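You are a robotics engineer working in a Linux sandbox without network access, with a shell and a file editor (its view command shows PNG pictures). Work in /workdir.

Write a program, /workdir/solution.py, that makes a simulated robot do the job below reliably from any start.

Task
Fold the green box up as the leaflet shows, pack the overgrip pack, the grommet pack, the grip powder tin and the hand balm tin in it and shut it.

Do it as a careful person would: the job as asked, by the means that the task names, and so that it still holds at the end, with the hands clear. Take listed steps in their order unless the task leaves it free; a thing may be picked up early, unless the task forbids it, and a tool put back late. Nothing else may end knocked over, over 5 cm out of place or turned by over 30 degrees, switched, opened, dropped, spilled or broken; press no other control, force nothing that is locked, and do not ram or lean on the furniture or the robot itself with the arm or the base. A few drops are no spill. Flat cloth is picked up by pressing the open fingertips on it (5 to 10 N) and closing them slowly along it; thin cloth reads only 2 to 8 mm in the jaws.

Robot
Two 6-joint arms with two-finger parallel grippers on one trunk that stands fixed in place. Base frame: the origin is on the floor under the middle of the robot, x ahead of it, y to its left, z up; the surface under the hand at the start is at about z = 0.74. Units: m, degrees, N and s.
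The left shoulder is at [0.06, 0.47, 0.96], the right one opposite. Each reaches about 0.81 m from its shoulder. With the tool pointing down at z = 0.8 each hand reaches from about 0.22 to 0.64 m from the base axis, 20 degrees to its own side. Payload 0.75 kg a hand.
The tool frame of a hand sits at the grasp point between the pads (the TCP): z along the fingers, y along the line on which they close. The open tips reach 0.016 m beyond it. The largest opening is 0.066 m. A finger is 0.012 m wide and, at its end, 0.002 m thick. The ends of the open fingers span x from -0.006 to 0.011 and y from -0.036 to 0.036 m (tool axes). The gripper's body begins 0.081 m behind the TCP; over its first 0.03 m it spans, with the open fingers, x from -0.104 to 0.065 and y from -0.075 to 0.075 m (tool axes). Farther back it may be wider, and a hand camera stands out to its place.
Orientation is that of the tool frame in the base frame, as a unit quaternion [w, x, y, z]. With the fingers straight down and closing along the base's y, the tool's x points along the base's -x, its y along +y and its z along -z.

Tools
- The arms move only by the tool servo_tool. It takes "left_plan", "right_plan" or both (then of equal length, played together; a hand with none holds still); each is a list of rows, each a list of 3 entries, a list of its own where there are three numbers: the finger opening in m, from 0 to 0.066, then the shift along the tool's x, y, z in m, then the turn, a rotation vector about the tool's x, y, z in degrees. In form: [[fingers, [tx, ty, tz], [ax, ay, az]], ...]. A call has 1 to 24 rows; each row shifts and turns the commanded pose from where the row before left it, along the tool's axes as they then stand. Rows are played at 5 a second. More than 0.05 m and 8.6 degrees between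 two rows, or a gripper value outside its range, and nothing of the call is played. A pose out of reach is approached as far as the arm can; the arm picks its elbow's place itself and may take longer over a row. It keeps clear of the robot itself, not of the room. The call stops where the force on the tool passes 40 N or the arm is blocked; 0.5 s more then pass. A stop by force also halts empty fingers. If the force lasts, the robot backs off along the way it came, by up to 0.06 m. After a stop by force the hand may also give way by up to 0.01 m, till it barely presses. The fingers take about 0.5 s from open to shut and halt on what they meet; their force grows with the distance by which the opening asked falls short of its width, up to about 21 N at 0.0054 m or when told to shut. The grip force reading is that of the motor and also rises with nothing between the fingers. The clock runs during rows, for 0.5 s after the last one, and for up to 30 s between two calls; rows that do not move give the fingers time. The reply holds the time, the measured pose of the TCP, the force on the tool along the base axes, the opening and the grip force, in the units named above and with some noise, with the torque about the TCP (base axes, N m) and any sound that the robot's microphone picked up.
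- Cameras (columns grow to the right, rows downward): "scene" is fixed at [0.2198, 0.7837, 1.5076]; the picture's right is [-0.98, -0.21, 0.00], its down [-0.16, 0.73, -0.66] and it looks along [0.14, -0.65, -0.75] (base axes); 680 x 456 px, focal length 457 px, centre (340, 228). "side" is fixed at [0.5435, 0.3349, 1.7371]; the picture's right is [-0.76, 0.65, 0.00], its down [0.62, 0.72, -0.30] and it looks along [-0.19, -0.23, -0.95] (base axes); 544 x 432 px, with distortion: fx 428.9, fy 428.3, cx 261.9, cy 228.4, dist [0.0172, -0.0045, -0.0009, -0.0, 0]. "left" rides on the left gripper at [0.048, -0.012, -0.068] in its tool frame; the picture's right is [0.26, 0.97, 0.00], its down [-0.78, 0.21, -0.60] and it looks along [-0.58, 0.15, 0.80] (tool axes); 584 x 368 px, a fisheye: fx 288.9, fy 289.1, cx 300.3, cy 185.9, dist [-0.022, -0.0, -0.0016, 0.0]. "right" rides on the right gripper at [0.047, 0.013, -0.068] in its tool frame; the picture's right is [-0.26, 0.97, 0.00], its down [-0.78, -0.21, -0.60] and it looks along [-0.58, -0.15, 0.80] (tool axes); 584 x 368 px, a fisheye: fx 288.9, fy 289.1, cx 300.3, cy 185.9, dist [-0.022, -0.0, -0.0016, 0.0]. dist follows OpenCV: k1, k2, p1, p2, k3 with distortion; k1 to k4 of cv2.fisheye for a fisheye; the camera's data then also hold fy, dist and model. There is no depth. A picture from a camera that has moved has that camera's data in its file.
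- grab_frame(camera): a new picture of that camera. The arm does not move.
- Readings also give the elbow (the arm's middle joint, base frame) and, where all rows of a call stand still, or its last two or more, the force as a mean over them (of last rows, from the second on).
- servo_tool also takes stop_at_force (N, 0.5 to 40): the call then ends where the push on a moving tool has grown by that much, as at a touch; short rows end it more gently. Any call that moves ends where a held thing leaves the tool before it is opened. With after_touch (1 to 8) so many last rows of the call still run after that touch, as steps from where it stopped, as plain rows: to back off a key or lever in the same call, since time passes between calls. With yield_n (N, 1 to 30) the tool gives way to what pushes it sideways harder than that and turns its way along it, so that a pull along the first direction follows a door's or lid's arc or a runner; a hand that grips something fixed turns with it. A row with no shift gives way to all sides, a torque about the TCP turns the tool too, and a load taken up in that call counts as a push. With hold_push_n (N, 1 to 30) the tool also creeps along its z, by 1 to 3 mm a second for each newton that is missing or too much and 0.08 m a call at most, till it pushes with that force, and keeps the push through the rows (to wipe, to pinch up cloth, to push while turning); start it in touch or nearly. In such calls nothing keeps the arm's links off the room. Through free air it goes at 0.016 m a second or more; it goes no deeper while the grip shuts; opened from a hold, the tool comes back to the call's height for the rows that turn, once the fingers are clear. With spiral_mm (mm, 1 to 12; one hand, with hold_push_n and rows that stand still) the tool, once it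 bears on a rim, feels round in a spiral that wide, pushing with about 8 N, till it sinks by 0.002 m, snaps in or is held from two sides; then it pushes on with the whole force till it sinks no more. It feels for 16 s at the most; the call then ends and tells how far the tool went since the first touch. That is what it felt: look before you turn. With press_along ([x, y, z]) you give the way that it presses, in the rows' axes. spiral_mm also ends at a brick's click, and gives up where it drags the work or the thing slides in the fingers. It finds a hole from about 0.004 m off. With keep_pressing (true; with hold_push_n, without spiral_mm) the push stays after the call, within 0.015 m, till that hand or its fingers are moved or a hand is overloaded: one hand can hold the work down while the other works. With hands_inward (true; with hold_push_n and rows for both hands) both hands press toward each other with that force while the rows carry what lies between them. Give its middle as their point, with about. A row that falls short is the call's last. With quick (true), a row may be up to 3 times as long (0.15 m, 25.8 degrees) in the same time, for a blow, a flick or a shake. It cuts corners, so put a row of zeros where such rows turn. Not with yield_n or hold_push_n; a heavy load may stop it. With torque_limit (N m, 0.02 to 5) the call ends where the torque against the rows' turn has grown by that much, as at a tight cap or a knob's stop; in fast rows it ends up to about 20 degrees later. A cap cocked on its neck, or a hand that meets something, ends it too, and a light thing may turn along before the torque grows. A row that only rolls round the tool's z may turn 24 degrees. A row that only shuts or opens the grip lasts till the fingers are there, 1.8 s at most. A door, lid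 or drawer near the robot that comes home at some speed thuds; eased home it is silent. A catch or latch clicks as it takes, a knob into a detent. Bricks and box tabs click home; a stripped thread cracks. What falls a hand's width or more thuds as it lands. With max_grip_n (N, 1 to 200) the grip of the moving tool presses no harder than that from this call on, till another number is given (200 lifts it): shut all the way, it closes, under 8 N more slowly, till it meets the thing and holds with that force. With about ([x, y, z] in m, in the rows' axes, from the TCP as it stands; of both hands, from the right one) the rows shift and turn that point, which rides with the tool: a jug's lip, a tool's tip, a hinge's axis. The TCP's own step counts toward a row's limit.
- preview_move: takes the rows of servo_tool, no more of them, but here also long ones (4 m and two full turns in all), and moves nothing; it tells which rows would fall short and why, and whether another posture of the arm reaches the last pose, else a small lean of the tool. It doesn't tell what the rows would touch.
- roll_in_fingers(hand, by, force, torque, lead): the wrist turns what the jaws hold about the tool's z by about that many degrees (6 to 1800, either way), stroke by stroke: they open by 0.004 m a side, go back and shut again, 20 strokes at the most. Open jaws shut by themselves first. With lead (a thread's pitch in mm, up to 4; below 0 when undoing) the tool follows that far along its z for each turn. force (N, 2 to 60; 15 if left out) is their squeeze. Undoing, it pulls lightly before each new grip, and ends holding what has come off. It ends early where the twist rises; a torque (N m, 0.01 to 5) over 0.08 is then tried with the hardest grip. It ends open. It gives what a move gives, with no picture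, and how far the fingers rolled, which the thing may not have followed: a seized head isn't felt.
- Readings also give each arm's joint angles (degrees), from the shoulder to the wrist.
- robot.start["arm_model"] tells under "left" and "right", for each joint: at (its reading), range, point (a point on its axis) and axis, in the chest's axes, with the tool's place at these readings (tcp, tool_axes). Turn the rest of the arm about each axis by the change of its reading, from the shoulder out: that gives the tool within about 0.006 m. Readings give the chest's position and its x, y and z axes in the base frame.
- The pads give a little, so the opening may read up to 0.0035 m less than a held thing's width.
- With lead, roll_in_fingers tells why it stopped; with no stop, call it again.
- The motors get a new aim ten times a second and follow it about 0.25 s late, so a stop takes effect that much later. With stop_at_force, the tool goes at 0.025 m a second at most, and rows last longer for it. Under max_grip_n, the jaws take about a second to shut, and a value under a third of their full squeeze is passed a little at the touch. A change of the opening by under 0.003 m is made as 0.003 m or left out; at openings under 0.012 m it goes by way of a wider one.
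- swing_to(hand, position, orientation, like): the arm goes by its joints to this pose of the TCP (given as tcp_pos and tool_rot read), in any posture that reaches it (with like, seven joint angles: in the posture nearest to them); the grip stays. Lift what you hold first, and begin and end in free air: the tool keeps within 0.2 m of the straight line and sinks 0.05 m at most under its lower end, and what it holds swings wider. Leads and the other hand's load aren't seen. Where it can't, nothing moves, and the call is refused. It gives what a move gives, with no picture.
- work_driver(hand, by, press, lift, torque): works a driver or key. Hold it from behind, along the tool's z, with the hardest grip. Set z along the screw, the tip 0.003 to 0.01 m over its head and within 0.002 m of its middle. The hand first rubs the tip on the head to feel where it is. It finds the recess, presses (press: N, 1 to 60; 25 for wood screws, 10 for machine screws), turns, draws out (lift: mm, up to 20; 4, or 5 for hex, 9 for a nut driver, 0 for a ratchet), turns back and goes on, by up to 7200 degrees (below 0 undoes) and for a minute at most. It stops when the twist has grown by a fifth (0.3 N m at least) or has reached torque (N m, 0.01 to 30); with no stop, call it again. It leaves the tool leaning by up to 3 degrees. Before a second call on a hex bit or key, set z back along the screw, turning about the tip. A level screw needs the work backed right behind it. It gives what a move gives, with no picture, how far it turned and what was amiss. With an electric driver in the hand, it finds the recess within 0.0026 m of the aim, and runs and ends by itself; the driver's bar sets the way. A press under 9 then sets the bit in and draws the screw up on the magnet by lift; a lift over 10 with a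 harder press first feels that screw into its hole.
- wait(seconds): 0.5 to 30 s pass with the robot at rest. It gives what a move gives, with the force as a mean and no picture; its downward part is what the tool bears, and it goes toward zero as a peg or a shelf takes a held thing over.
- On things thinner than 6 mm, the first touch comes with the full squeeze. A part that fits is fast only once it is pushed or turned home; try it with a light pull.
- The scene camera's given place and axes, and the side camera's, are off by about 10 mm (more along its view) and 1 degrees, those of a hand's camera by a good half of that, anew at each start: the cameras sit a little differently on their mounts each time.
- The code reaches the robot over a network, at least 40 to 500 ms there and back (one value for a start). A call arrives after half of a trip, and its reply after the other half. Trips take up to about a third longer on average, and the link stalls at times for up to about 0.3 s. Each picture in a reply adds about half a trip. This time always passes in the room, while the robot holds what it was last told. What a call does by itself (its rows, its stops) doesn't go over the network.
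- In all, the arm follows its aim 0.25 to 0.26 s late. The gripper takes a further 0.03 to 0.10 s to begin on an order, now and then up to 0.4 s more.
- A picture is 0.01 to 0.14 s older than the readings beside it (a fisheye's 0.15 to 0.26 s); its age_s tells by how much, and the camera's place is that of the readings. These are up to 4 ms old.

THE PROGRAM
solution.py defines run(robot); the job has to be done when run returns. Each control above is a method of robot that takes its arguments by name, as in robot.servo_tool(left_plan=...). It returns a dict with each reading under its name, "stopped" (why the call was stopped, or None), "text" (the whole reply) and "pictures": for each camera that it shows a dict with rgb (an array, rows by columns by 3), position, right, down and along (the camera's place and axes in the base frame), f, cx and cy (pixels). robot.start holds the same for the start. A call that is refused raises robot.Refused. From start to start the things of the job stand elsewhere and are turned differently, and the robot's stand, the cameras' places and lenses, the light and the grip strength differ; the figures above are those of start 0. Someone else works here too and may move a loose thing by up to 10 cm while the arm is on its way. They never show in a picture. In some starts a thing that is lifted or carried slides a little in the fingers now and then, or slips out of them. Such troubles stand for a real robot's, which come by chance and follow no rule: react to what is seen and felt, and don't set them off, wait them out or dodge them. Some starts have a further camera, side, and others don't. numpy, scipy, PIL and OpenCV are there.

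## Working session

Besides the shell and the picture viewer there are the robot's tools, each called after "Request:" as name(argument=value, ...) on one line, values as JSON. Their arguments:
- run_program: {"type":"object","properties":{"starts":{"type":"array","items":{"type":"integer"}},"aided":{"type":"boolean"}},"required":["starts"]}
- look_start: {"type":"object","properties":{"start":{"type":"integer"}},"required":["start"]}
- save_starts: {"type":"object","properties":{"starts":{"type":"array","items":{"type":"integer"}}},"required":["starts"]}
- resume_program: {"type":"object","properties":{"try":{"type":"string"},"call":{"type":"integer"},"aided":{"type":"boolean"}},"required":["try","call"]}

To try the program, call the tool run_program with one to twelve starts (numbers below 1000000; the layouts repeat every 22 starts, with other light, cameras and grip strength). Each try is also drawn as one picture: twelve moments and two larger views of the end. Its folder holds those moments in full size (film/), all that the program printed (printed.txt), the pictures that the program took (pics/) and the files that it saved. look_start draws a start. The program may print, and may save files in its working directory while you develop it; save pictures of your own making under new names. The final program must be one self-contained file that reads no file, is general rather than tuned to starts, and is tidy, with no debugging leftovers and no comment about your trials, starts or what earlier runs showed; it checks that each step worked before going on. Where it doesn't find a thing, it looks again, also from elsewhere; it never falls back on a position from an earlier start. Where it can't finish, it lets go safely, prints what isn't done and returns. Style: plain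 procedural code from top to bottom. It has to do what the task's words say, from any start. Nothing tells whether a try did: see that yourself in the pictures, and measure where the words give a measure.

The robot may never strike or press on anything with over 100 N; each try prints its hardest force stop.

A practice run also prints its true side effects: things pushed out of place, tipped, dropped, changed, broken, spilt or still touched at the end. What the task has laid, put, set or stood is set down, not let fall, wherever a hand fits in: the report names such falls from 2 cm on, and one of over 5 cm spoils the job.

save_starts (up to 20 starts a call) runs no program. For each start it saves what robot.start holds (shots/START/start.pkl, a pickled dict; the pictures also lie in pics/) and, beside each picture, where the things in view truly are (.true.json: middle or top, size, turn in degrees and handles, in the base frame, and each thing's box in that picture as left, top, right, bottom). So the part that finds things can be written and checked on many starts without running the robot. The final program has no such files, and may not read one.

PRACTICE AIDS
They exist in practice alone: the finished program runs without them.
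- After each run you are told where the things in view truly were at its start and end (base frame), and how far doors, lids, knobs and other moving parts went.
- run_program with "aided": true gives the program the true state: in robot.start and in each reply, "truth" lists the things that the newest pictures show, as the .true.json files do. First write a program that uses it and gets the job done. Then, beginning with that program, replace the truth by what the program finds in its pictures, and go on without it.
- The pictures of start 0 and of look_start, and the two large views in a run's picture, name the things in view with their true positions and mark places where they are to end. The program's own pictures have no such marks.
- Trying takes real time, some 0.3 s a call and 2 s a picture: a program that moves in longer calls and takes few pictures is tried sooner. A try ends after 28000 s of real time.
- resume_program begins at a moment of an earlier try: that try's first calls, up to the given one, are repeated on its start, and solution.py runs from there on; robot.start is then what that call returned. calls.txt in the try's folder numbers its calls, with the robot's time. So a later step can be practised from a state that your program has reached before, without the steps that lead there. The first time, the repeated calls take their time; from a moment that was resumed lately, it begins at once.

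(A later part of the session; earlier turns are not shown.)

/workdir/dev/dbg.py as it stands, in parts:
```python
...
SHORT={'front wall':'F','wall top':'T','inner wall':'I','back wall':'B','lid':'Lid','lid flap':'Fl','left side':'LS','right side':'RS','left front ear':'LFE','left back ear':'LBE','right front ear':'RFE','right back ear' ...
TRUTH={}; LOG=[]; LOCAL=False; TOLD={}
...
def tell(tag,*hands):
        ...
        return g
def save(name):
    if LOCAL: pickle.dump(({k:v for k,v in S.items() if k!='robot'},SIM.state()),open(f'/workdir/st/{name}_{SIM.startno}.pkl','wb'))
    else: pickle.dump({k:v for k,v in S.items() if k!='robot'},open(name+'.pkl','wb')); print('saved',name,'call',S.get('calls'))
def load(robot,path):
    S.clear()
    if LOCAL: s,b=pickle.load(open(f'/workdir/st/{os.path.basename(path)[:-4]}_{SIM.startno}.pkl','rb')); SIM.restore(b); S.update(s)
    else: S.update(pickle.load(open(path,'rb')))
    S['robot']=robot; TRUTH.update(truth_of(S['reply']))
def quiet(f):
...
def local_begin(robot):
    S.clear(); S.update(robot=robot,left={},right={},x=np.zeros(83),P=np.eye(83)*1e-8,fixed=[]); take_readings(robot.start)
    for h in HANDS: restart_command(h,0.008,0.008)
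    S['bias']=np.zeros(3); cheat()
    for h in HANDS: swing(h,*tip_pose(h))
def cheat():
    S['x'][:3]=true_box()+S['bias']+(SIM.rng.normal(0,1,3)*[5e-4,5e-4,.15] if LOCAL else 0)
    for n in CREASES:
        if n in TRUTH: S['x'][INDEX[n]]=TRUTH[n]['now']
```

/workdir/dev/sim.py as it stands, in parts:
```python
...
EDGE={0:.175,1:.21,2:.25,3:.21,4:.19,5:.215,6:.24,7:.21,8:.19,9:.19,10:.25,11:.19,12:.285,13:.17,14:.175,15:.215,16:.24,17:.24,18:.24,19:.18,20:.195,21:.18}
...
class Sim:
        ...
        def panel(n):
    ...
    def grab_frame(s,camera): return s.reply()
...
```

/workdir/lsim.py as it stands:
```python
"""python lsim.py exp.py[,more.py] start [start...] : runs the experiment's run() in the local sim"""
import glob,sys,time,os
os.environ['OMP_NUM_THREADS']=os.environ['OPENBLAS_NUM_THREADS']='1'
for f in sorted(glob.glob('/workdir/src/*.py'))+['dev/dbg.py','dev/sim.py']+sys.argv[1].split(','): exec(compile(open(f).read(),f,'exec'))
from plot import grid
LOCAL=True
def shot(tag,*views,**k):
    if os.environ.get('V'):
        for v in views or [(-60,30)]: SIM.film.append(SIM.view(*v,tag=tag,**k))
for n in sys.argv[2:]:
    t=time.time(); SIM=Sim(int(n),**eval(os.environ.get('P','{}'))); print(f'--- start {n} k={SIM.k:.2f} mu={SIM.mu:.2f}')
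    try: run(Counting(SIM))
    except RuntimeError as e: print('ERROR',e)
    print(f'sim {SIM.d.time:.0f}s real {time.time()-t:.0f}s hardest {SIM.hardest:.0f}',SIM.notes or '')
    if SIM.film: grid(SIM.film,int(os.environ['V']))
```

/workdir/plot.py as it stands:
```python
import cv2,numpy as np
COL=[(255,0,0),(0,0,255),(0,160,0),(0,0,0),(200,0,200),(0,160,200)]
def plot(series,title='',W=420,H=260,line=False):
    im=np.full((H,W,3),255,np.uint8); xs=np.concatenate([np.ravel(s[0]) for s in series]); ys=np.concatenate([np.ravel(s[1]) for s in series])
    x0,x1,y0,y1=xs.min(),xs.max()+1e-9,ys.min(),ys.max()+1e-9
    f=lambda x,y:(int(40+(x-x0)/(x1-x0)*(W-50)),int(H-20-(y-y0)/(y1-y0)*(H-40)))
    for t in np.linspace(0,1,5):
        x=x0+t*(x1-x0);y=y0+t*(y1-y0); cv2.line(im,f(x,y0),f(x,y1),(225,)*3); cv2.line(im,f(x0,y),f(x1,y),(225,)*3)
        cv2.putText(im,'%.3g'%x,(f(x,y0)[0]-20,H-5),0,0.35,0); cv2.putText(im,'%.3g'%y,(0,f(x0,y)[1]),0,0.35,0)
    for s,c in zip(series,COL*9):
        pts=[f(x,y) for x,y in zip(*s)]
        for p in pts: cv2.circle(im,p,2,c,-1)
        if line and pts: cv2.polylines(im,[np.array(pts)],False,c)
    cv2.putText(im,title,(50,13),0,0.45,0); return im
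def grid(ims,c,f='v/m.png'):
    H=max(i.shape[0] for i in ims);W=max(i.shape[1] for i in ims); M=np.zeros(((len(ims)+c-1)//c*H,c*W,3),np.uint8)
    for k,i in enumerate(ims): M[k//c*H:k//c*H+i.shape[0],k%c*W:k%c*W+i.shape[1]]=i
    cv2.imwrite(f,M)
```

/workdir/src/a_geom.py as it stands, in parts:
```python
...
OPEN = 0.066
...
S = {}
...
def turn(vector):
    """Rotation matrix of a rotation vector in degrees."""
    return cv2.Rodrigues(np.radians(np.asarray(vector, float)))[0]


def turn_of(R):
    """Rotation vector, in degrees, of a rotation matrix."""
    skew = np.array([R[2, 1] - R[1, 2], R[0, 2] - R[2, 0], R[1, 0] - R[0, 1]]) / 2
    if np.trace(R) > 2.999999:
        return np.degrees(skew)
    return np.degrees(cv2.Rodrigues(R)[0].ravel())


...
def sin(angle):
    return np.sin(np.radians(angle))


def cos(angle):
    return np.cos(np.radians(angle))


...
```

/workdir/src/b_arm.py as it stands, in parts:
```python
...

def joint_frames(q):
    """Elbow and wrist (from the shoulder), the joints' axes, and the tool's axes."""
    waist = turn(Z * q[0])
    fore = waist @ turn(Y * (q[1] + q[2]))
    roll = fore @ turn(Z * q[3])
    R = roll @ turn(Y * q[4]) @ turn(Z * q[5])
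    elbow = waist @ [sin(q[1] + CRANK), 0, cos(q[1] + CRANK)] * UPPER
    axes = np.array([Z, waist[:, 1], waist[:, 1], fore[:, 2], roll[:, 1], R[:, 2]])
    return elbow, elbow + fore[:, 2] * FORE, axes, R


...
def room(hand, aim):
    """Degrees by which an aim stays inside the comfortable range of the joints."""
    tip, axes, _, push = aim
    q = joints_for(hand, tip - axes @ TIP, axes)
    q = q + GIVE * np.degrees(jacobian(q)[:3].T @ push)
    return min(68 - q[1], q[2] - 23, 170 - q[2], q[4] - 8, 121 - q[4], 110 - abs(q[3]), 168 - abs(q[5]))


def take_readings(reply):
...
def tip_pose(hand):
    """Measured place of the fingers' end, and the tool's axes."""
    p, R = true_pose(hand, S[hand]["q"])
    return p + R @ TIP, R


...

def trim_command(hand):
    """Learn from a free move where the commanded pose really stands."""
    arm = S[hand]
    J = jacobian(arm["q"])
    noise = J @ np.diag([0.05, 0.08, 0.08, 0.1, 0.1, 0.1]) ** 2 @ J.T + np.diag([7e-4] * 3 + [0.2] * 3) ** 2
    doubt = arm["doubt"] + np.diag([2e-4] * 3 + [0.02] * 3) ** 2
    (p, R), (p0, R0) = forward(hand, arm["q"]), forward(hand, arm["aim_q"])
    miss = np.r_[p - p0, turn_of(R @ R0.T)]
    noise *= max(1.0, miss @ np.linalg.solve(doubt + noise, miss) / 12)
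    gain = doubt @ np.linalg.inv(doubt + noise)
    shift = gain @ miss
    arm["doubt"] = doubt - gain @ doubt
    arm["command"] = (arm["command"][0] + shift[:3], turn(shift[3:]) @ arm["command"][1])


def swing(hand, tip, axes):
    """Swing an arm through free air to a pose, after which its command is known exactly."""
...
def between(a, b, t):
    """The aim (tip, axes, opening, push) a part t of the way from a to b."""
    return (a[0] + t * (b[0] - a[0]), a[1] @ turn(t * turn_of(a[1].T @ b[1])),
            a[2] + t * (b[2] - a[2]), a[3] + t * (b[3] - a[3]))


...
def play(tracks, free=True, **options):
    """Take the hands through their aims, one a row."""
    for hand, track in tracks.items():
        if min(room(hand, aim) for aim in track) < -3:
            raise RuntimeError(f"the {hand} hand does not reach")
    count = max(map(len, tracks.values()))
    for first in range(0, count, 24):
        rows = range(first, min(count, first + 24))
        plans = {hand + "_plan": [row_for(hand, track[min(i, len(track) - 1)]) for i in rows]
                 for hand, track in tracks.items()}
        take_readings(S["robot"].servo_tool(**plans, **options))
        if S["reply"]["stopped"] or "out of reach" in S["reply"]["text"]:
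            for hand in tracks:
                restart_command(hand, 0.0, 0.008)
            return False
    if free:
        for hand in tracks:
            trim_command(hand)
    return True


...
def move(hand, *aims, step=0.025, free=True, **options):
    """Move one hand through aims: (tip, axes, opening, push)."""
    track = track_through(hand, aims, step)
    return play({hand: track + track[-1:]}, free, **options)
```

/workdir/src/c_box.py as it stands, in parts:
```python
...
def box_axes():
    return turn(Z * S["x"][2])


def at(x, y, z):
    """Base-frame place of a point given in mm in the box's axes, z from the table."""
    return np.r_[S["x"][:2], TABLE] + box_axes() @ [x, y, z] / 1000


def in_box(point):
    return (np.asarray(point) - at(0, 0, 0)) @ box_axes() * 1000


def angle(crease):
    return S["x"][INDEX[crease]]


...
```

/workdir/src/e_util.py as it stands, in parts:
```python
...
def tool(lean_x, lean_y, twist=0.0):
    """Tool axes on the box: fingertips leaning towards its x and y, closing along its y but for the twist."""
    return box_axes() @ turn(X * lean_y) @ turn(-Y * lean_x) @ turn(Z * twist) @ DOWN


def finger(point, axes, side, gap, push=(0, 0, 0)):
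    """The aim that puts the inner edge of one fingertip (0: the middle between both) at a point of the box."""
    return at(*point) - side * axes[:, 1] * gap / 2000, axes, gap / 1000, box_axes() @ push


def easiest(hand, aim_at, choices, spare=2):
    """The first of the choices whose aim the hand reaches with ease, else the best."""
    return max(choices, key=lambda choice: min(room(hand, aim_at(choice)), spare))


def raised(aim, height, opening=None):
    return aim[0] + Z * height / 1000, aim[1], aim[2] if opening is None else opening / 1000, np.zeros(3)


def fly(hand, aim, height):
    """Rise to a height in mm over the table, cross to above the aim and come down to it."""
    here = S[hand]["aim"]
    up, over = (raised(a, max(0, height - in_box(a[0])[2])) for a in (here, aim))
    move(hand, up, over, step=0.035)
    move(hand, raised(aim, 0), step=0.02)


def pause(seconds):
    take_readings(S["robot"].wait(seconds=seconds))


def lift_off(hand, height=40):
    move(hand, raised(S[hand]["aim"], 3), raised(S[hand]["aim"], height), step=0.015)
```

```bash
cd /workdir
cat > src/f_fold.py <<'E'
# ---------------------------------------------------------------- folding

FLANK = {-1: "left", 1: "right"}

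# Where the fingers straddle each small panel: a point on its crease, its way out and its length.
STRADDLE = {"lid flap": ((0, 272.5), Y, 45.1)}
for sx, flank in FLANK.items():
    STRADDLE[flank + " back ear"] = ((111 * sx, 73.3), Y, 59.9)
    STRADDLE[flank + " front ear"] = ((108 * sx, -73.3), -Y, 59.9)
    STRADDLE[flank + " side"] = ((86.5 * sx, 0), sx * X, 53.2)
    STRADDLE[flank + " lid wing"] = ((82.5 * sx, 217), sx * X, 44.7)


def straddle(root, out, back, tilt, gap, force=0):
    """The aim with one fingertip on the card behind a crease and the other out beyond the panel."""
    axes = tool(0, 0, -90 * abs(out[0]))
    side = np.sign(axes[:, 1] @ box_axes() @ out)
    axes = turn(box_axes() @ np.cross(out, Z) * tilt) @ axes
    return finger(np.r_[root, 3 + 2.4 * sin(max(tilt, 0))] - back * out, axes, -side, min(66, gap), -force * Z)


def grip_force(hand):
    return S["reply"][hand + "_finger_force"]


def land(hand, aim):
    """Come down onto the card and build up the aim's push."""
    fly(hand, raised(aim, 8), 75)
    move(hand, raised(aim, 0), between(raised(aim, 0), aim, 0.5), aim, step=0.003, free=False)


def rock(aims):
    """Take the left hand through as many of the aims as it reaches, let the crease set, and leave."""
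    move("left", *[aim for aim in aims if room("left", aim) > -1], step=0.002, free=False)
    tell('rocked', 'left'); shot('rocked')
    pause(3)
    last = S["left"]["aim"]
    tip, axes = last[0] + last[1][:, 1] * np.sign(last[1][2, 1]) * (OPEN - last[2]) / 2, last[1]
    move("left", (tip, axes, OPEN, last[3] / 2), step=0.004, free=False)
    lift_off("left", 25)


def pry(crease):
    """Pin the card with one finger, press the other on a panel's edge and rock the hand to raise it."""
    (root, out, length), rest = STRADDLE[crease], max(0, angle(crease))
    reach = length * (cos(rest) - 0.1 * sin(rest))
    back = min(12, 62.5 - reach)
    force, squeeze = (18, 3.5) if "ear" in crease else (24, 4.5)
    land("left", straddle(root, out, back, -2, back + reach + 6, force))
    move("left", *[straddle(root, out, back, -2, back + reach - s, force) for s in (0, squeeze)], free=False)
    tell(f'shut {S["left"]["opening"]*1000-reach:.1f}/{back:.1f}', 'left')
    rock([straddle(root, out, back, tilt, back + reach - squeeze - 3 * (tilt > 3 and back > 8), force)
          for tilt in (0, 2, 2, 4, 6, *range(10, 45, 4))])


def pry_by_ear(sx):
    """Raise a side by pushing on the corner of its raised back ear."""
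    side, ear = angle(FLANK[sx] + " side"), angle(FLANK[sx] + " back ear")
    root, horn = (86.5 * sx, 73.3 + 38 * cos(ear)), 39.7 * sin(ear)

    def aim_at(tilt, spare):
        corner = turn(Z * -tilt) @ ([9, -1.5, 0] + turn(Z * (side + 1.5 * (tilt - 9))) @ [51.3, horn, 0])
        return straddle(root, sx * X, 9, tilt, corner[0] - 0.1 * corner[1] + spare, 18)

    land("left", aim_at(9, 9))
    rock([aim_at(9, 0)] + [aim_at(tilt, -2) for tilt in range(9, int(50 - side / 1.5), 4)])


def upright(crease):
    """Pin the card with one finger and draw a half-raised panel up against it with the other."""
    root, out, _ = STRADDLE[crease]
    land("left", straddle(root, out, 6, 0, 66, 18))
    move("left", straddle(root, out, 6, 0, 30, 18), straddle(root, out, 4, 11, 5, 12), step=0.002, free=False)
    tell('upright', 'left')
    pause(4)


def let_go(crease):
    root, out, _ = STRADDLE[crease]
    move("left", straddle(root, out, 4, 8, 6, 8), straddle(root, out, 5, 0, 55, 8), step=0.005, free=False)
    move("left", raised(straddle(root, out, 5, 0, 55), 4), raised(straddle(root, out, 7, 0, 55), 70), step=0.015)


def fold(crease):
    """Crease a small panel as far as it goes, and keep it between the fingers."""
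    for _ in range(6):
        if angle(crease) > (16 if "ear" in crease else 25):
            return upright(crease)
        if "side" in crease:
            pry_by_ear(STRADDLE[crease][1][0])
        else:
            pry(crease)
        look(); tell('rest')
    raise RuntimeError(f"the {crease} does not come up")


def drag(hand, pose):
    """Slide the box, held by one hand, to another place on the table."""
    tip, axes, opening, push = S[hand]["aim"]
    grip, own, start, aims = in_box(tip), box_axes().T @ axes, S["x"][:3].copy(), []
    for t in np.linspace(0.2, 1, 5):
        S["x"][:3] = start + t * (pose - start)
        aims.append((at(*grip), box_axes() @ own, opening, push))
    move(hand, *aims, step=0.008, free=False)


def tow(crease, pose):
    """Pinch the upright panel that is between the fingers and slide the blank to a pose."""
    root, out, _ = STRADDLE[crease]
    move("left", raised(straddle(root, out, 3, 4, 6), 3), raised(straddle(root, out, 0, 0, 0), 3), step=0.002, free=False)
    drag("left", pose)


def tip_over(sx, sy):
    """Crease the front or back wall: take a side by its corner and tip the blank onto that wall."""
    slope = angle(FLANK[sx] + " side")
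    hinge = np.array([0, 76.5 * sy, 1.5])
    pinch = np.array([(86.5 + 45 * cos(slope)) * sx, 68 * sy, 1.5 + 45 * sin(slope)])
    square = tool(-sx * (90 - slope), 0, -90)

    def aim_at(a, gap, force=0, depth=8):
        tipped = turn(-X * sy * a)
        axes = box_axes() @ tipped @ box_axes().T @ square @ turn(Y * sy * (10 + max(0, a - 35)))
        return finger(hinge + tipped @ (pinch - hinge) + axes[:, 2] @ box_axes() * depth, axes, 0, gap, -force * Z)

    fly("left", aim_at(0, 24, depth=-20), 75)
    move("left", aim_at(0, 24), aim_at(0, 0), aim_at(0, 0), step=0.008)
    for a0 in (0, 25, 50):
        move("left", *[aim_at(a, 0, 8) for a in np.linspace(a0, a0 + 25, 6)], free=False)
        tell(f'tip {a0+25}', 'left'); shot('tip', (180, 20, .5))
    pause(4)
    move("left", *[aim_at(a, 0) for a in np.linspace(75, 0, 12)], aim_at(0, 24), aim_at(0, 24, depth=-25), step=0.008, free=False)


E
cat > dev/y1.py <<'E'
def look(*a,**k):
    if not LOCAL: S['robot'].grab_frame(camera='side' if 'side' in S['fixed'] else 'scene')
    cheat()
def pose_for(front,least):
    t=TRUTH['goods board']; R=turn(Z*t['yaw']); e=EDGE[SIM.startno%22] if LOCAL else S['edge']
    pts=np.array([t['centre']+R@[a,b,0] for a in np.linspace(-.075,.075,9) for b in np.linspace(-.12,.12,13)])
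    for cy in np.arange(least,.4,.005):
        yaw=-8; cx=max(.39,e+.12)
        b=(pts-[cx,cy,0])@turn(Z*yaw)*1000
        if not((abs(b[:,0])<100)&(b[:,1]>-front)).any(): return np.array([cx,cy,yaw])+S['bias']
def first():
    move('right',([.3,-.35,.98],))
    fold('right back ear'); tow('right back ear',pose_for(215,.2)); let_go('right back ear'); look(); tell('drag'); save('A')
def folds(*names):
    for n in names: print(n); fold(n); let_go(n); look(); tell('rest')
def run(robot):
    local_begin(robot); first()
    folds('left back ear','right front ear','left front ear','left side','right side'); save('sides')
    tip_over(-1,1); look(); tell('rest'); tip_over(-1,-1); look(); tell('rest'); save('walls')
E
V=4 python lsim.py dev/y1.py 0 | cut -c1-220
```

```text
--- start 0 k=0.31 mu=0.33
[16] shut 1.2/2.6: x=350 y=233 yaw=-27 |l miss -1,2,-1 g61/8 |L1/RBE:9 L-1/RS:23  
[22] rocked: RBE=46 |l miss -0,2,-0 g59/2 |L1/RBE:8 L-1/RS:23  
[27] rest: RBE=21  
[38] upright: RBE=94 |l miss -2,2,-1 g5/2 |L1/RBE:5 L-1/RS:24 L-1/RBE:11  
[50] drag: RBE=53 x=390 y=193 yaw=-8  
left back ear
[58] shut 1.8/2.6:  |l miss -1,2,-1 g62/10 |LBE/L1:14 L-1/LS:34  
[64] rocked: LBE=46 |l miss -0,2,-0 g59/0 |LBE/L1:11 L-1/LS:23  
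[70] rest: LBE=21  
[80] upright: LBE=94 |l miss -1,3,-0 g5/1 |LBE/L1:5 L-1/LS:23 LBE/L-1:9  
[88] rest: LBE=52 x=392 y=190  
right front ear
[97] shut 0.8/2.6:  |l miss -2,-3,-1 g61/6 |L1/RS:16 L-1/RFE:8  
[102] rocked: RFE=46 |l miss -2,-2,-1 g59/2 |L1/RS:22 L-1/RFE:8  
[108] rest: RFE=21  
[118] upright: RFE=94 |l miss -1,-2,-1 g5/2 |L1/RS:13 L1/RFE:6 L-1/RFE:4  
[127] rest: RFE=52 y=195  
left front ear
[135] shut 0.8/2.6:  |l miss -1,-2,-0 g61/6 |L1/LS:15 L-1/LFE:8  
[140] rocked: LFE=46 |l miss -1,-1,-1 g59/1 |L1/LS:22 L-1/LFE:8  
[146] rest: LFE=21  
[157] upright: LFE=94 y=198 |l miss -1,-0,-1 g5/2 |L1/LS:10 L1/LFE:2 L-1/LFE:4  
[165] rest: LFE=52 y=203  
left side
[177] rocked: LS=14 LBE=51 x=393 y=178 yaw=-22 |l miss -4,2,-3 g42/6 |L1/table:17 board/I:1 LBE/L1:1 LBE/L-1:2 !!{'board/inner wall': (2.1)}  
[184] rest: LBE=56 x=383 yaw=-19 !!{'board/inner wall': (0.8)}  
[193] rocked: LS=18 LBE=86 x=379 y=176 yaw=-17 |l miss -1,0,-1 g37/8 |B/L1:24 LBE/L-1:1 !!{'board/inner wall': (3.4)}  
[200] rest: LS=16 LBE=52 x=368 y=173 yaw=-12 !!{'board/inner wall': (1.6)}  
[209] rocked: LS=50 LBE=67 x=394 y=187 yaw=0 |l miss -2,1,1 g42/19 |B/L1:25 LBE/L1:19 LBE/L-1:30 !!{'board/inner wall': (3.1)}  
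[216] rest: LS=23 LBE=53 x=391 yaw=2  
[224] rocked: LS=49 LBE=71 x=423 y=228 yaw=28 |l miss -1,-0,1 g37/19 |B/L1:40 LBE/L1:32 LBE/L-1:29  
[231] rest: LS=24 LBE=52  
[240] rocked: LS=43 LBE=61 x=436 y=259 yaw=43 |l miss -3,1,1 g40/19 |B/L1:43 LBE/L1:32 LBE/L-1:29  
[246] rest: LS=24 LBE=53 x=434 y=257  
[255] rocked: LS=49 LBE=69 x=431 y=304 yaw=67 |l miss -4,0,1 g38/19 |B/L1:42 LBE/L1:31 LBE/L-1:30  
[262] rest: LS=24 LBE=53  
ERROR the left side does not come up
sim 262s real 49s hardest 39 
```

```bash
cd /workdir && python - <<'E'
s=open('src/f_fold.py').read()
a=s.index("    def aim_at(tilt, spare):"); b=s.index("def upright(")
s=s[:a]+'''    def aim_at(a, spare):
        corner = turn(Z * -(a + 14)) @ ([6, -1.5, 0] + turn(Z * a) @ [51.3, horn, 0])
        return straddle(root, sx * X, 6, a + 14, corner[0] - 0.1 * corner[1] + spare, 20)

    land("left", aim_at(side, 9))
    rock([aim_at(side, 0)] + [aim_at(a, -3) for a in np.arange(side, 42, 4)])


'''+s[b:]
s=s.replace('if "side" in crease:','if "side" in crease and angle(crease) < 10:')
open('src/f_fold.py','w').write(s)
s=open('dev/y1.py').read()
s=s.replace("'left front ear','left side'","'left front ear'); save('ears'); folds('left side'")
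open('dev/y1.py','w').write(s)
E
V=4 python lsim.py dev/y1.py 0 | cut -c1-220 | tail -n +25
```

```text
left side
[178] rocked: B=4 LS=48 tilt=4 |l miss -1,1,-1 g53/3 |B/L1:19 LBE/L-1:8  
[184] rest: B=0 LS=22 tilt=0  
[192] shut 7.5/12.0: LS=33 x=389 |l miss -1,1,-1 g55/0 |floor/L1:38 L-1/LS:3  
[196] rocked: LS=81 |l miss 0,-0,-1 g50/9 |floor/L1:33 L-1/LS:4  
[202] rest: LS=43  
[213] upright: LS=91 x=390 |l miss -2,0,-0 g6/5 |floor/L1:30 L1/LS:16 L-1/LS:10  
[221] rest: LS=51 x=394 y=201  
right side
[231] rocked: RS=28 RBE=50 x=391 |l miss 0,1,-1 g56/4 |L1/RBE:3 B/L-1:15  
[237] rest: RS=10 RBE=53  
[246] rocked: B=3 RS=29 RBE=48 x=389 tilt=3 |l miss 1,-0,-1 g56/4 |L1/RBE:3 B/L-1:15  
[252] rest: B=0 RS=11 RBE=53 x=388 tilt=0  
[259] shut 8.8/11.2: RS=13 |l miss 3,-0,-0 g60/8 |L1/RS:12 floor/L-1:18  
[265] rocked: RS=51 x=384 y=203 |l miss 2,-0,-1 g54/4 |L1/RS:7 floor/L-1:29  
[271] rest: RS=25  
[279] shut 7.7/12.0: RS=34 |l miss -0,1,-1 g54/1 |L1/RS:2 floor/L-1:21  
[282] rocked: RS=81 |l miss -1,1,-1 g48/8 |L1/RS:4 floor/L-1:39  
[288] rest: RS=43  
[299] upright: RS=91 x=381 |l miss 0,1,-1 g6/5 |L1/RS:8 floor/L-1:13 L-1/RS:9  
[307] rest: RS=51 x=376 y=204  
ERROR the left hand does not reach
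sim 312s real 53s hardest 63 {'left finger-1/platform': np.float64(63.3)}
```

```bash
cd /workdir && cat > dev/r1.py <<'E'
def run(robot):
    load(robot,'/workdir/runs/024_start1/over.pkl'); lift_off('right')
    first()
    for n in('right lid wing','left lid wing','lid flap','left back ear','right front ear','left front ear','left side','right side'):
        try: folds(n)
        except RuntimeError as e: print(e)
        save(SHORT[n])
E
sed -i 's/for _ in range(6):/for _ in range(5):/' src/f_fold.py; ./mk dev/y1.py dev/r1.py
```

```text
(no output)
```

Request:
resume_program(try="024_start1", call=43, aided=true)

```text
start 1: the program ran to its end; ended at 158 s after 47 calls; force stops 0; side effects: none; picture: runs/029_start1/film.png
truly, at the start (base frame, m): green box middle [0.375, 0.03, 0.741], turned 4.0 degrees; overgrip pack middle [0.418, -0.375, 0.758], turned 148.0 degrees; green box inside top [0.374, 0.032, 0.743], turned 4.0 degrees; grommet pack middle [0.35, -0.332, 0.758], turned 148.0 degrees; grip powder tin middle [0.475, -0.287, 0.758], turned 148.0 degrees; hand balm tin middle [0.407, -0.244, 0.758], turned 148.0 degrees; green box left side middle [0.262, 0.022, 0.741], turned to -0.0 degrees (shut 90.0, open 0.0); green box front wall middle [0.382, -0.073, 0.741], turned to -0.0 degrees (shut 90.0, open 0.0); green box back wall middle [0.367, 0.133, 0.741], turned to -0.0 degrees (shut 90.0, open 0.0); goods board middle [0.415, -0.308, 0.746], turned 148.0 degrees; green box wall top middle [0.384, -0.103, 0.741], turned to -0.0 degrees (shut 90.0, open 0.0); green box left front ear middle [0.269, -0.08, 0.741], turned to -0.0 degrees (shut 90.0, open 0.0); green box right side middle [0.487, 0.038, 0.741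], turned to -0.0 degrees (shut 90.0, open 0.0); green box left back ear middle [0.255, 0.125, 0.741], turned to 0.0 degrees (shut 90.0, open 0.0); green box inner wall middle [0.386, -0.132, 0.741], turned to -0.0 degrees (shut 90.0, open 0.0); green box right front ear middle [0.494, -0.064, 0.741], turned to -0.0 degrees (shut 90.0, open 0.0)
truly, at the end (base frame, m): green box middle [0.378, 0.028, 0.742], turned 4.0 degrees; overgrip pack middle [0.418, -0.375, 0.758], turned 148.0 degrees; green box inside top [0.378, 0.03, 0.743], turned 4.0 degrees; grommet pack middle [0.35, -0.332, 0.758], turned 148.0 degrees; grip powder tin middle [0.475, -0.287, 0.758], turned 148.0 degrees; hand balm tin middle [0.407, -0.244, 0.758], turned 148.0 degrees; green box right back ear middle [0.485, 0.136, 0.75], turned to 15.9 degrees (shut 90.0, open 0.0); green box right side middle [0.491, 0.035, 0.742], turned to -0.0 degrees (shut 90.0, open 0.0); green box right lid wing middle [0.467, 0.238, 0.742], turned to 0.0 degrees (shut 90.0, open 0.0); green box back wall middle [0.372, 0.131, 0.742], turned to 0.0 degrees (shut 90.0, open 0.0); green box lid middle [0.366, 0.229, 0.742], turned to -0.0 degrees (shut 90.0, open 0.0); box leaflet middle [0.674, 0.179, 0.873], turned -93.0 degrees; green box right front ear middle [0.498, -0.067, 0.742], turned to 0.0 degrees (shut 90.0, open 0.0); green box left back ear middle [0.259, 0.123, 0.742], turned to 0.0 degrees (shut 90.0, open 0.0); green box lid flap middle [0.36, 0.322, 0.742], turned to 0.0 degrees (shut 90.0, open 0.0); green box front wall middle [0.385, -0.075, 0.742], turned to 0.0 degrees (shut 90.0, open 0.0)
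truly, parts that move: green box left side turns from 90 (shut) to 0 (open) degrees: -0 at the start, -0 to -0 on the way, -0 at the end; green box front wall turns from 90 (shut) to 0 (open) degrees: -0 at the start, -0 to -0 on the way, 0 at the end; green box back wall turns from 90 (shut) to 0 (open) degrees: -0 at the start, -0 to -0 on the way, 0 at the end; green box wall top turns from 90 (shut) to 0 (open) degrees: -0 at the start, -0 to -0 on the way, -0 at the end; green box left front ear turns from 90 (shut) to 0 (open) degrees: -0 at the start, -0 to -0 on the way, 0 at the end; green box right side turns from 90 (shut) to 0 (open) degrees: -0 at the start, -0.1 to -0 on the way, -0 at the end; green box left back ear turns from 90 (shut) to 0 (open) degrees: 0 at the start, 0 to 0 on the way, 0 at the end; green box inner wall turns from 90 (shut) to 0 (open) degrees: -0 at the start, -0 to -0 on the way, 0 at the end
[83] shut 2.7/2.6: x=374 y=31 yaw=4 |l miss -1,2,2 g63/10 F -1,3,26  
[86] rocked: RBE=22 |l miss -0,1,2 g62/7 F -18,21,24  
[93] rest: RBE=7  
[100] shut 1.1/3.8:  |l miss 1,2,2 g60/4 F -10,12,26  
[103] rocked: RBE=28 |l miss 1,2,1 g59/2 F -16,20,24  
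[109] rest: RBE=11  
[116] shut 3.4/4.8: x=376 |l miss -0,2,1 g61/6 F -14,16,22  
[119] rocked: RBE=33 |l miss -0,1,1 g60/2 F -19,22,24  
[126] rest: RBE=14  
[133] shut 2.4/6.0: y=29 |l miss -1,2,1 g59/0 F -17,17,25  
[136] rocked: RBE=31 |l miss 0,1,1 g58/0 F -19,21,24  
[142] rest: RBE=14 x=378  
[149] shut 4.0/6.0:  |l miss 1,2,1 g60/5 F -16,18,26  
[152] rocked: RBE=32 |l miss 1,1,1 g60/1 F -17,21,23  
[158] rest: RBE=16  
le "solution.py", line 808, in run
    first()
    ~~~~~^^
  File "solution.py", line 799, in first
    fold('right back ear'); tow('right back ear',pose_for(215,.2)); let_go('right back ear'); look(); tell('drag'); save('A')
    ~~~~^^^^^^^^^^^^^^^^^^
  File "solution.py", line 693, in fold
    raise RuntimeError(f"the {crease} does not come up")
RuntimeError: the right back ear does not come up
```

```bash
cd /workdir && python - <<'E'
s=open('src/f_fold.py').read()
a=s.index("def straddle("); b=s.index("def grip_force(")
s=s[:a]+'''def straddle(root, out, back, tilt, gap, force=0):
    """The aim with one fingertip on the card behind a crease and the other out beyond the panel."""
    def aim_at(lean, back, tilt, gap, force):
        axes = tool(0, 0, -90 * abs(out[0])) @ turn(Y * lean)
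        side = np.sign(axes[:, 1] @ box_axes() @ out)
        point = np.r_[root, 3 + 2.4 * sin(max(tilt, 0)) + 4.8 * abs(sin(lean))] - back * out
        return finger(point, turn(box_axes() @ np.cross(out, Z) * tilt) @ axes, -side, min(66, gap), -force * Z)

    lean = easiest("left", lambda lean: [aim_at(lean, 5, a, 60, 20) for a in (0, 45)], (0, -8, 8, -16, 16))
    return aim_at(lean, back, tilt, gap, force)


'''+s[b:]
s=s.replace('(16 if "ear" in crease else 25)','(14 if "ear" in crease else 20)')
open('src/f_fold.py','w').write(s)
s=open('src/e_util.py').read()
a=s.index("def easiest("); b=s.index("def raised(")
s=s[:a]+'''def easiest(hand, aims_for, choices, spare=2):
    """The first of the choices whose aims the hand reaches with ease, else the best."""
    return max(choices, key=lambda choice: min(spare, *[room(hand, aim) for aim in aims_for(choice)]))


'''+s[b:]
open('src/e_util.py','w').write(s)
E
./mk dev/y1.py dev/r1.py
```

```text
(no output)
```

Request:
resume_program(try="024_start1", call=43, aided=true)

```text
start 1: the program ran to its end; ended at 108 s after 16 calls; force stops 1, the hardest at 40 N; side effects: none; picture: runs/030_start1/film.png
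truly, at the start (base frame, m): green box middle [0.375, 0.03, 0.741], turned 4.0 degrees; overgrip pack middle [0.418, -0.375, 0.758], turned 148.0 degrees; green box inside top [0.374, 0.032, 0.743], turned 4.0 degrees; grommet pack middle [0.35, -0.332, 0.758], turned 148.0 degrees; grip powder tin middle [0.475, -0.287, 0.758], turned 148.0 degrees; hand balm tin middle [0.407, -0.244, 0.758], turned 148.0 degrees; green box left side middle [0.262, 0.022, 0.741], turned to -0.0 degrees (shut 90.0, open 0.0); green box front wall middle [0.382, -0.073, 0.741], turned to -0.0 degrees (shut 90.0, open 0.0); green box back wall middle [0.367, 0.133, 0.741], turned to -0.0 degrees (shut 90.0, open 0.0); goods board middle [0.415, -0.308, 0.746], turned 148.0 degrees; green box wall top middle [0.384, -0.103, 0.741], turned to -0.0 degrees (shut 90.0, open 0.0); green box left front ear middle [0.269, -0.08, 0.741], turned to -0.0 degrees (shut 90.0, open 0.0); green box right side middle [0.487, 0.038, 0.741], turned to -0.0 degrees (shut 90.0, open 0.0); green box left back ear middle [0.255, 0.125, 0.741], turned to 0.0 degrees (shut 90.0, open 0.0); green box inner wall middle [0.386, -0.132, 0.741], turned to -0.0 degrees (shut 90.0, open 0.0); green box right front ear middle [0.494, -0.064, 0.741], turned to -0.0 degrees (shut 90.0, open 0.0)
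truly, at the end (base frame, m): green box middle [0.378, 0.019, 0.742], turned 1.0 degrees; overgrip pack middle [0.418, -0.378, 0.758], turned 148.0 degrees; green box inside top [0.378, 0.021, 0.743], turned 1.0 degrees; grommet pack middle [0.35, -0.336, 0.758], turned 148.0 degrees; grip powder tin middle [0.475, -0.29, 0.758], turned 148.0 degrees; hand balm tin middle [0.407, -0.248, 0.758], turned 148.0 degrees; green box right back ear middle [0.488, 0.123, 0.749], turned to 15.7 degrees (shut 90.0, open 0.0); green box right lid wing middle [0.475, 0.226, 0.742], turned to 0.0 degrees (shut 90.0, open 0.0); green box right side middle [0.491, 0.022, 0.742], turned to -0.0 degrees (shut 90.0, open 0.0); green box back wall middle [0.375, 0.122, 0.742], turned to 0.0 degrees (shut 90.0, open 0.0); green box lid middle [0.373, 0.22, 0.742], turned to -0.0 degrees (shut 90.0, open 0.0); box leaflet middle [0.674, 0.179, 0.873], turned -93.0 degrees; green box right front ear middle [0.493, -0.081, 0.742], turned to 0.0 degrees (shut 90.0, open 0.0); green box lid flap middle [0.37, 0.314, 0.742], turned to 0.0 degrees (shut 90.0, open 0.0); green box left back ear middle [0.262, 0.119, 0.742], turned to 0.0 degrees (shut 90.0, open 0.0); green box left lid wing middle [0.27, 0.221, 0.742], turned to 0.0 degrees (shut 90.0, open 0.0)
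truly, parts that move: green box left side turns from 90 (shut) to 0 (open) degrees: -0 at the start, -0 to -0 on the way, -0 at the end; green box front wall turns from 90 (shut) to 0 (open) degrees: -0 at the start, -0 to -0 on the way, 0 at the end; green box back wall turns from 90 (shut) to 0 (open) degrees: -0 at the start, -0 to -0 on the way, 0 at the end; green box wall top turns from 90 (shut) to 0 (open) degrees: -0 at the start, -0 to -0 on the way, -0 at the end; green box left front ear turns from 90 (shut) to 0 (open) degrees: -0 at the start, -0 to -0 on the way, 0 at the end; green box right side turns from 90 (shut) to 0 (open) degrees: -0 at the start, -0 to -0 on the way, -0 at the end; green box left back ear turns from 90 (shut) to 0 (open) degrees: 0 at the start, 0 to 0 on the way, 0 at the end; green box inner wall turns from 90 (shut) to 0 (open) degrees: -0 at the start, -0 to -0 on the way, 0 at the end
[84] shut 2.7/2.6: x=375 y=31 yaw=4 |l miss -1,2,1 g63/10 F -13,14,23  
[88] rocked: RBE=34 |l miss -1,-0,1 g61/5 F -14,19,23  
[94] rest: RBE=15  
[103] upright: RBE=16 x=378 y=19 yaw=1 |l miss 0,0,0 g49/0 F 5,-6,2 stopped in row 11 (left hand): the force on the tool passed its limit at 40 N (the readings are from after the stop); the commanded pose is now the measured one 
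ine 803, in first
    fold('right back ear'); tow('right back ear',pose_for(215,.2)); let_go('right back ear'); look(); tell('drag'); save('A')
                                                 ~~~~~~~~^^^^^^^^
  File "solution.py", line 795, in pose_for
    t=TRUTH['goods board']; R=turn(Z*t['yaw']); e=EDGE[SIM.startno%22] if LOCAL else S['edge']
      ~~~~~^^^^^^^^^^^^^^^
KeyError: 'goods board'
```

```bash
cd /workdir && python - <<'E'
s=open('src/f_fold.py').read()
s=s.replace('''        if angle(crease) > (14 if "ear" in crease else 20):
            return upright(crease)
        if "side" in crease and angle(crease) < 10:
            pry_by_ear(STRADDLE[crease][1][0])
        else:
            pry(crease)
''','''        try:
            if angle(crease) > 25:
                return upright(crease)
            if "side" in crease and angle(crease) < 10:
                pry_by_ear(STRADDLE[crease][1][0])
            else:
                pry(crease)
        except Setback:
            recover("left")
''').replace("(18, 3.5)","(14, 3)").replace("(24, 4.5)","(22, 4.5)").replace("66, 18))","66, 15))").replace("30, 18)","30, 15)")
open('src/f_fold.py','w').write(s)
s=open('src/b_arm.py').read()
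s=s.replace('''            return False
''','''            tell('SETBACK')
            raise Setback(S["reply"]["stopped"])
''').replace('''            trim_command(hand)
    return True
''','''            trim_command(hand)
''').replace("    return play({hand","    play({hand").replace('''def joint_frames(q):''','''class Setback(RuntimeError):
    """A step went wrong in a way that another attempt may mend."""


def joint_frames(q):''')
open('src/b_arm.py','w').write(s)
s=open('src/e_util.py').read()
s+='''def recover(hand):
    """After a setback: let go, draw the hand back and up, and find its command again."""
    tip, axes = tip_pose(hand)
    move(hand, (tip + 0.004 * Z, axes, OPEN, 0 * Z), (tip - 0.03 * axes[:, 2],), (tip - 0.05 * axes[:, 2] + 0.05 * Z,),
         step=0.01, free=False)
    swing(hand, *tip_pose(hand))


'''
open('src/e_util.py','w').write(s)
s=open('dev/dbg.py').read()
s=s.replace("def save(name):\n","def save(name):\n    S['truth']=dict(TRUTH)\n").replace("S['robot']=robot; TRUTH.update(","S['robot']=robot; TRUTH.update(S.get('truth',{})); TRUTH.update(")
open('dev/dbg.py','w').write(s)
s=open('dev/r1.py').read()
s=s.replace("lift_off('right')","lift_off('right'); TRUTH['goods board']=pickle.load(open('/workdir/layouts.pkl','rb'))[1]['goods board']")
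open('dev/r1.py','w').write(s)
E
grep -n "def swing" -A8 src/b_arm.py | head -3; ./mk dev/y1.py dev/r1.py
```

```text
127:def swing(hand, tip, axes):
128-    """Swing an arm through free air to a pose, after which its command is known exactly."""
129-    p = np.asarray(tip) - axes @ TIP
```

Request:
resume_program(try="024_start1", call=43, aided=true)

```text
start 1: the program ran to its end; ended at 665 s after 270 calls; force stops 2, the hardest at 50 N; side effects: none; picture: runs/031_start1/film.png
truly, at the start (base frame, m): green box middle [0.375, 0.03, 0.741], turned 4.0 degrees; overgrip pack middle [0.418, -0.375, 0.758], turned 148.0 degrees; green box inside top [0.374, 0.032, 0.743], turned 4.0 degrees; grommet pack middle [0.35, -0.332, 0.758], turned 148.0 degrees; grip powder tin middle [0.475, -0.287, 0.758], turned 148.0 degrees; hand balm tin middle [0.407, -0.244, 0.758], turned 148.0 degrees; green box left side middle [0.262, 0.022, 0.741], turned to -0.0 degrees (shut 90.0, open 0.0); green box front wall middle [0.382, -0.073, 0.741], turned to -0.0 degrees (shut 90.0, open 0.0); green box back wall middle [0.367, 0.133, 0.741], turned to -0.0 degrees (shut 90.0, open 0.0); goods board middle [0.415, -0.308, 0.746], turned 148.0 degrees; green box wall top middle [0.384, -0.103, 0.741], turned to -0.0 degrees (shut 90.0, open 0.0); green box left front ear middle [0.269, -0.08, 0.741], turned to -0.0 degrees (shut 90.0, open 0.0); green box right side middle [0.487, 0.038, 0.741], turned to -0.0 degrees (shut 90.0, open 0.0); green box left back ear middle [0.255, 0.125, 0.741], turned to 0.0 degrees (shut 90.0, open 0.0); green box inner wall middle [0.386, -0.132, 0.741], turned to -0.0 degrees (shut 90.0, open 0.0); green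 box right front ear middle [0.494, -0.064, 0.741], turned to -0.0 degrees (shut 90.0, open 0.0)
truly, at the end (base frame, m): green box middle [0.421, 0.069, 0.742], turned -8.0 degrees; overgrip pack middle [0.418, -0.375, 0.758], turned 148.0 degrees; green box inside top [0.422, 0.071, 0.743], turned -8.0 degrees; grommet pack middle [0.35, -0.332, 0.758], turned 148.0 degrees; grip powder tin middle [0.475, -0.287, 0.758], turned 148.0 degrees; hand balm tin middle [0.407, -0.244, 0.758], turned 148.0 degrees; green box right back ear middle [0.539, 0.144, 0.771], turned to 56.5 degrees (shut 90.0, open 0.0); green box right side middle [0.533, 0.054, 0.747], turned to 12.7 degrees (shut 90.0, open 0.0); green box back wall middle [0.435, 0.171, 0.742], turned to -0.0 degrees (shut 90.0, open 0.0); green box right lid wing middle [0.542, 0.259, 0.757], turned to 51.6 degrees (shut 90.0, open 0.0); box leaflet middle [0.675, 0.179, 0.873], turned -93.0 degrees; green box lid middle [0.448, 0.268, 0.741], turned to 0.0 degrees (shut 90.0, open 0.0); green box left back ear middle [0.346, 0.177, 0.773], turned to 35.9 degrees (shut 90.0, open 0.0); green box right front ear middle [0.516, -0.036, 0.77], turned to 51.7 degrees (shut 90.0, open 0.0); green box lid flap middle [0.459, 0.353, 0.759], turned to 50.9 degrees (shut 90.0, open 0.0); green box left lid wing middle [0.355, 0.284, 0.758], turned to 53.2 degrees (shut 90.0, open 0.0)
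truly, parts that move: green box left side turns from 90 (shut) to 0 (open) degrees: -0 at the start, -0.1 to 92.5 on the way, 52.4 at the end; green box front wall turns from 90 (shut) to 0 (open) degrees: -0 at the start, -0 to 0.2 on the way, 0 at the end; green box back wall turns from 90 (shut) to 0 (open) degrees: -0 at the start, -2.4 to 3 on the way, -0 at the end; green box wall top turns from 90 (shut) to 0 (open) degrees: -0 at the start, -0.2 to 0.6 on the way, 0.6 at the end; green box left front ear turns from 90 (shut) to 0 (open) degrees: -0 at the start, -0 to 100.5 on the way, 56.2 at the end; green box right side turns from 90 (shut) to 0 (open) degrees: -0 at the start, -0.1 to 30.4 on the way, 12.7 at the end; green box left back ear turns from 90 (shut) to 0 (open) degrees: 0 at the start, 0 to 60.7 on the way, 35.9 at the end; green box inner wall turns from 90 (shut) to 0 (open) degrees: -0 at the start, -0.1 to 0.5 on the way, 0.5 at the end
3] shut 12.0/12.0: Fl=17 |l miss -2,2,1 g55/16 F 9,7,18  
[327] rocked: Fl=68 |l miss -1,1,-0 g46/0 F -14,5,30  
[334] rest: Fl=37  
[345] upright: Fl=94 x=382 |l miss -0,3,1 g4/0 F -6,4,18  
[354] rest: Fl=52 x=380 y=178  
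saved Fl call 175
left back ear
[361] shut 2.7/2.6:  |l miss 0,1,1 g63/8 F -11,11,26  
[367] rocked: LBE=17 y=176 |l miss 0,0,-0 g58/0 F -6,9,19  
[374] rest:   
[381] shut 5.4/6.8:  |l miss -1,2,1 g61/4 F -13,10,24  
[387] rocked:  |l miss -1,-0,-0 g58/0 F -7,9,18  
[393] rest:   
[401] shut 2.6/6.8:  |l miss -1,1,1 g58/0 F -13,12,26  
[407] rocked:  |l miss -1,-0,-0 g57/0 F -9,10,19  
[413] rest:   
[421] shut 3.2/6.8:  |l miss -1,1,1 g59/0 F -10,10,23  
[426] rocked:  |l miss -0,-0,0 g58/0 F -6,8,17  
[433] rest:   
[440] shut 4.1/6.8:  |l miss -1,0,1 g60/0 F -12,9,23  
[446] rocked:  |l miss -1,-1,-0 g59/0 F -7,8,18  
[452] rest: yaw=-9  
the left back ear does not come up
saved LBE call 220
right front ear
[460] shut 1.8/2.6: x=382 |l miss -1,-2,2 g62/6 F 20,-16,7  
[467] rocked: RFE=11 y=178 |l miss -1,-0,-0 g58/0 F 3,-2,17  
[473] rest: RFE=13  
[481] shut 4.6/5.4:  |l miss -1,-3,2 g62/5 F 20,-18,4  
[486] rocked: RFE=60 |l miss -1,1,0 g59/0 F 2,1,20  
[493] rest: RFE=31  
[504] upright: RFE=95 y=175 |l miss -1,-3,1 g5/0 F 12,-9,3  
[512] rest: RFE=53 x=384 y=179 yaw=-7  
saved RFE call 246
left front ear
[520] shut 1.2/2.6: LBE=36 |l miss -1,-3,1 g61/7 F 8,-16,6  
[526] rocked: LFE=46 |l miss -0,0,0 g59/0 F 1,-1,19  
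[532] rest: LFE=22  
[540] shut 6.1/9.1: LFE=25 |l miss -0,-0,1 g60/1 F 9,-15,4  
[546] rocked: LFE=72 |l miss 0,1,0 g55/0 F 1,-3,19  
[552] rest: LFE=39  
[563] upright: LFE=100 |l miss -1,-1,1 g6/1 F 3,-8,2  
[572] rest: LFE=57 x=388 y=182  
saved LFE call 272
left side
[586] SETBACK: B=3 LS=40 tilt=3 stopped in row 22 (left hand): the held thing left the tool; the commanded pose is now the measured one 
[590] rest: B=-2 LS=16 x=437 y=171  
[598] shut 7.3/12.0: B=-0 LS=14 LBE=34 RBE=56 x=421 y=66 tilt=0 |l miss -2,1,1 g57/0 F -13,8,26  
[603] rocked: LS=48 LBE=61 |l miss -0,0,0 g52/0 F -16,8,25  
[610] rest: LS=25 LBE=36  
[617] shut 10.0/12.0: x=419 |l miss -4,1,1 g56/6 F -14,12,27  
[621] rocked: LS=77 RFE=52 |l miss -1,0,0 g49/0 F -18,13,25  
[628] rest: LS=42 x=421  
[639] upright: LS=92 |l miss -3,-0,1 g6/7 F -15,13,18  
[648] rest: LS=52 x=426  
saved LS call 305
right side
[659] rocked: RS=30 x=423 y=69 |l miss 0,4,1 g56/3 F 13,-5,5  
[665] rest: RS=13 x=421  
the left hand does not reach
saved RS call 313
```

```bash
cd /workdir && head -56 runs/031_start1/printed.txt | cut -c1-130 | sed 's/|l miss//'
```

```text
[83] shut 2.4/2.6: x=375 y=31 yaw=4  -1,2,1 g62/8 F -12,14,21  
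[88] rocked: RBE=34  -0,-0,1 g61/4 F -13,17,18  
[94] rest: RBE=14  
[101] shut 4.0/6.0:   -0,2,1 g60/4 F -16,18,23  
[106] rocked: RBE=49  0,-1,1 g58/0 F -11,18,20  
[112] rest: RBE=24  
[119] shut 7.1/10.4:   -1,2,1 g59/0 F -10,14,20  
[123] rocked: RBE=58  -0,-0,0 g55/0 F -12,17,18  
[130] rest: RBE=31  
[140] upright: RBE=92  0,2,2 g10/0 F -8,9,22  
[156] drag: RBE=57 x=390 y=195 yaw=-9  
saved A call 82
right lid wing
[165] shut 10.2/12.0: RW=2  4,1,2 g55/10 F 13,-1,9  
[169] rocked: RW=9 x=386  -2,0,0 g48/0 F 9,1,12  
[175] rest:   
[183] shut 9.3/12.0: x=383  1,1,2 g53/7 F 21,-2,10  
[187] rocked: RW=55 x=381  -2,0,0 g47/0 F 9,2,14  
[193] rest: RW=28  
[204] SETBACK: RW=91 stopped in row 16 (left hand): the held thing left the tool; the commanded pose is now the measured one 
[208] rest: RW=48 x=376 yaw=-7  
[218] upright: RW=94 y=193  -0,-0,2 g6/3 F 9,-1,1  
[227] rest: RW=52 x=374  
saved RW call 115
left lid wing
[235] SETBACK:  stopped in row 3 (left hand): the force on the tool passed its limit at 40 N (the readings are from after the stop
[239] rest:   
[245] shut 9.3/12.0: LW=2 x=372  -3,-0,1 g54/6 F -13,-1,28  
[250] rocked: LW=12 x=376 y=190  -5,-0,-0 g45/0 F -15,0,27  
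[254] SETBACK: LW=10 x=378 stopped in row 2 (left hand): the force on the tool passed its limit at 50 N (the readings are from aft
[258] rest: LW=17 x=376 y=188  
[266] shut 9.0/12.0:   -3,-0,1 g50/6 F -18,-1,33  
[270] rocked: LW=71  -0,-0,-0 g44/0 F -16,-1,28  
[277] rest: LW=39  
[287] upright: LW=94  -1,-0,1 g5/0 F -12,-1,24  
[296] rest: LW=54 x=380  
saved LW call 149
lid flap
[305] shut 11.3/12.0:   -1,2,1 g56/13 F -0,5,15  
[309] rocked: Fl=13 y=186  -1,3,-0 g48/0 F -13,7,27  
[316] rest:   
[323] shut 12.0/12.0: Fl=17  -2,2,1 g55/16 F 9,7,18  
[327] rocked: Fl=68  -1,1,-0 g46/0 F -14,5,30  
[334] rest: Fl=37  
[345] upright: Fl=94 x=382  -0,3,1 g4/0 F -6,4,18  
[354] rest: Fl=52 x=380 y=178  
saved Fl call 175
left back ear
[361] shut 2.7/2.6:   0,1,1 g63/8 F -11,11,26  
[367] rocked: LBE=17 y=176  0,0,-0 g58/0 F -6,9,19  
[374] rest:   
[381] shut 5.4/6.8:   -1,2,1 g61/4 F -13,10,24  
[387] rocked:   -1,-0,-0 g58/0 F -7,9,18  
[393] rest:   
[401] shut 2.6/6.8:   -1,1,1 g58/0 F -13,12,26  
[407] rocked:   -1,-0,-0 g57/0 F -9,10,19  
```

```bash
cd /workdir && grep -E "=(9[0-9]|1[0-9][0-9])( |\.)" runs/01[0-9]_start1/printed.txt | grep -E "(RS|LS|E|W|Fl)[ =]+(9[0-9]|1[0-9][0-9])" | cut -c1-170 | head -20; grep -lE "\b9[3-9]\.[0-9]" runs/01*/printed.txt; python - <<'E'
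import glob,pickle
for f in sorted(glob.glob('/workdir/src/*.py')): exec(open(f).read())
np.set_printoptions(precision=1,suppress=True)
L=pickle.load(open('runs/031_start1/log.pkl','rb'))
S.update(left={},right={})
for i,r in enumerate(L):
    if r['stopped']:
        n=L[i+1]; S['x']=n['x']; take_readings(n); p,R=tip_pose('left'); a=n['aim']['left']
        print(r['stopped'][28:70],(p-a[0])*1000,turn_of(R@a[1].T))
E
```

```text
runs/012_start1/printed.txt
runs/014_start1/printed.txt
runs/017_start1/printed.txt
): the held thing left the tool; the comma [ 3.1 -0.9  8.7] [-0.3 -1.1  0.3]
: the force on the tool passed its limit a [ 1.  -1.   1.4] [-0.3 -0.7 -0.4]
: the force on the tool passed its limit a [ 1.4 -0.1  1.7] [-0.4 -1.  -0.1]
): the held thing left the tool; the comma [ 2.2 -0.3  6.6] [-0.8 -1.2 -0.1]
```

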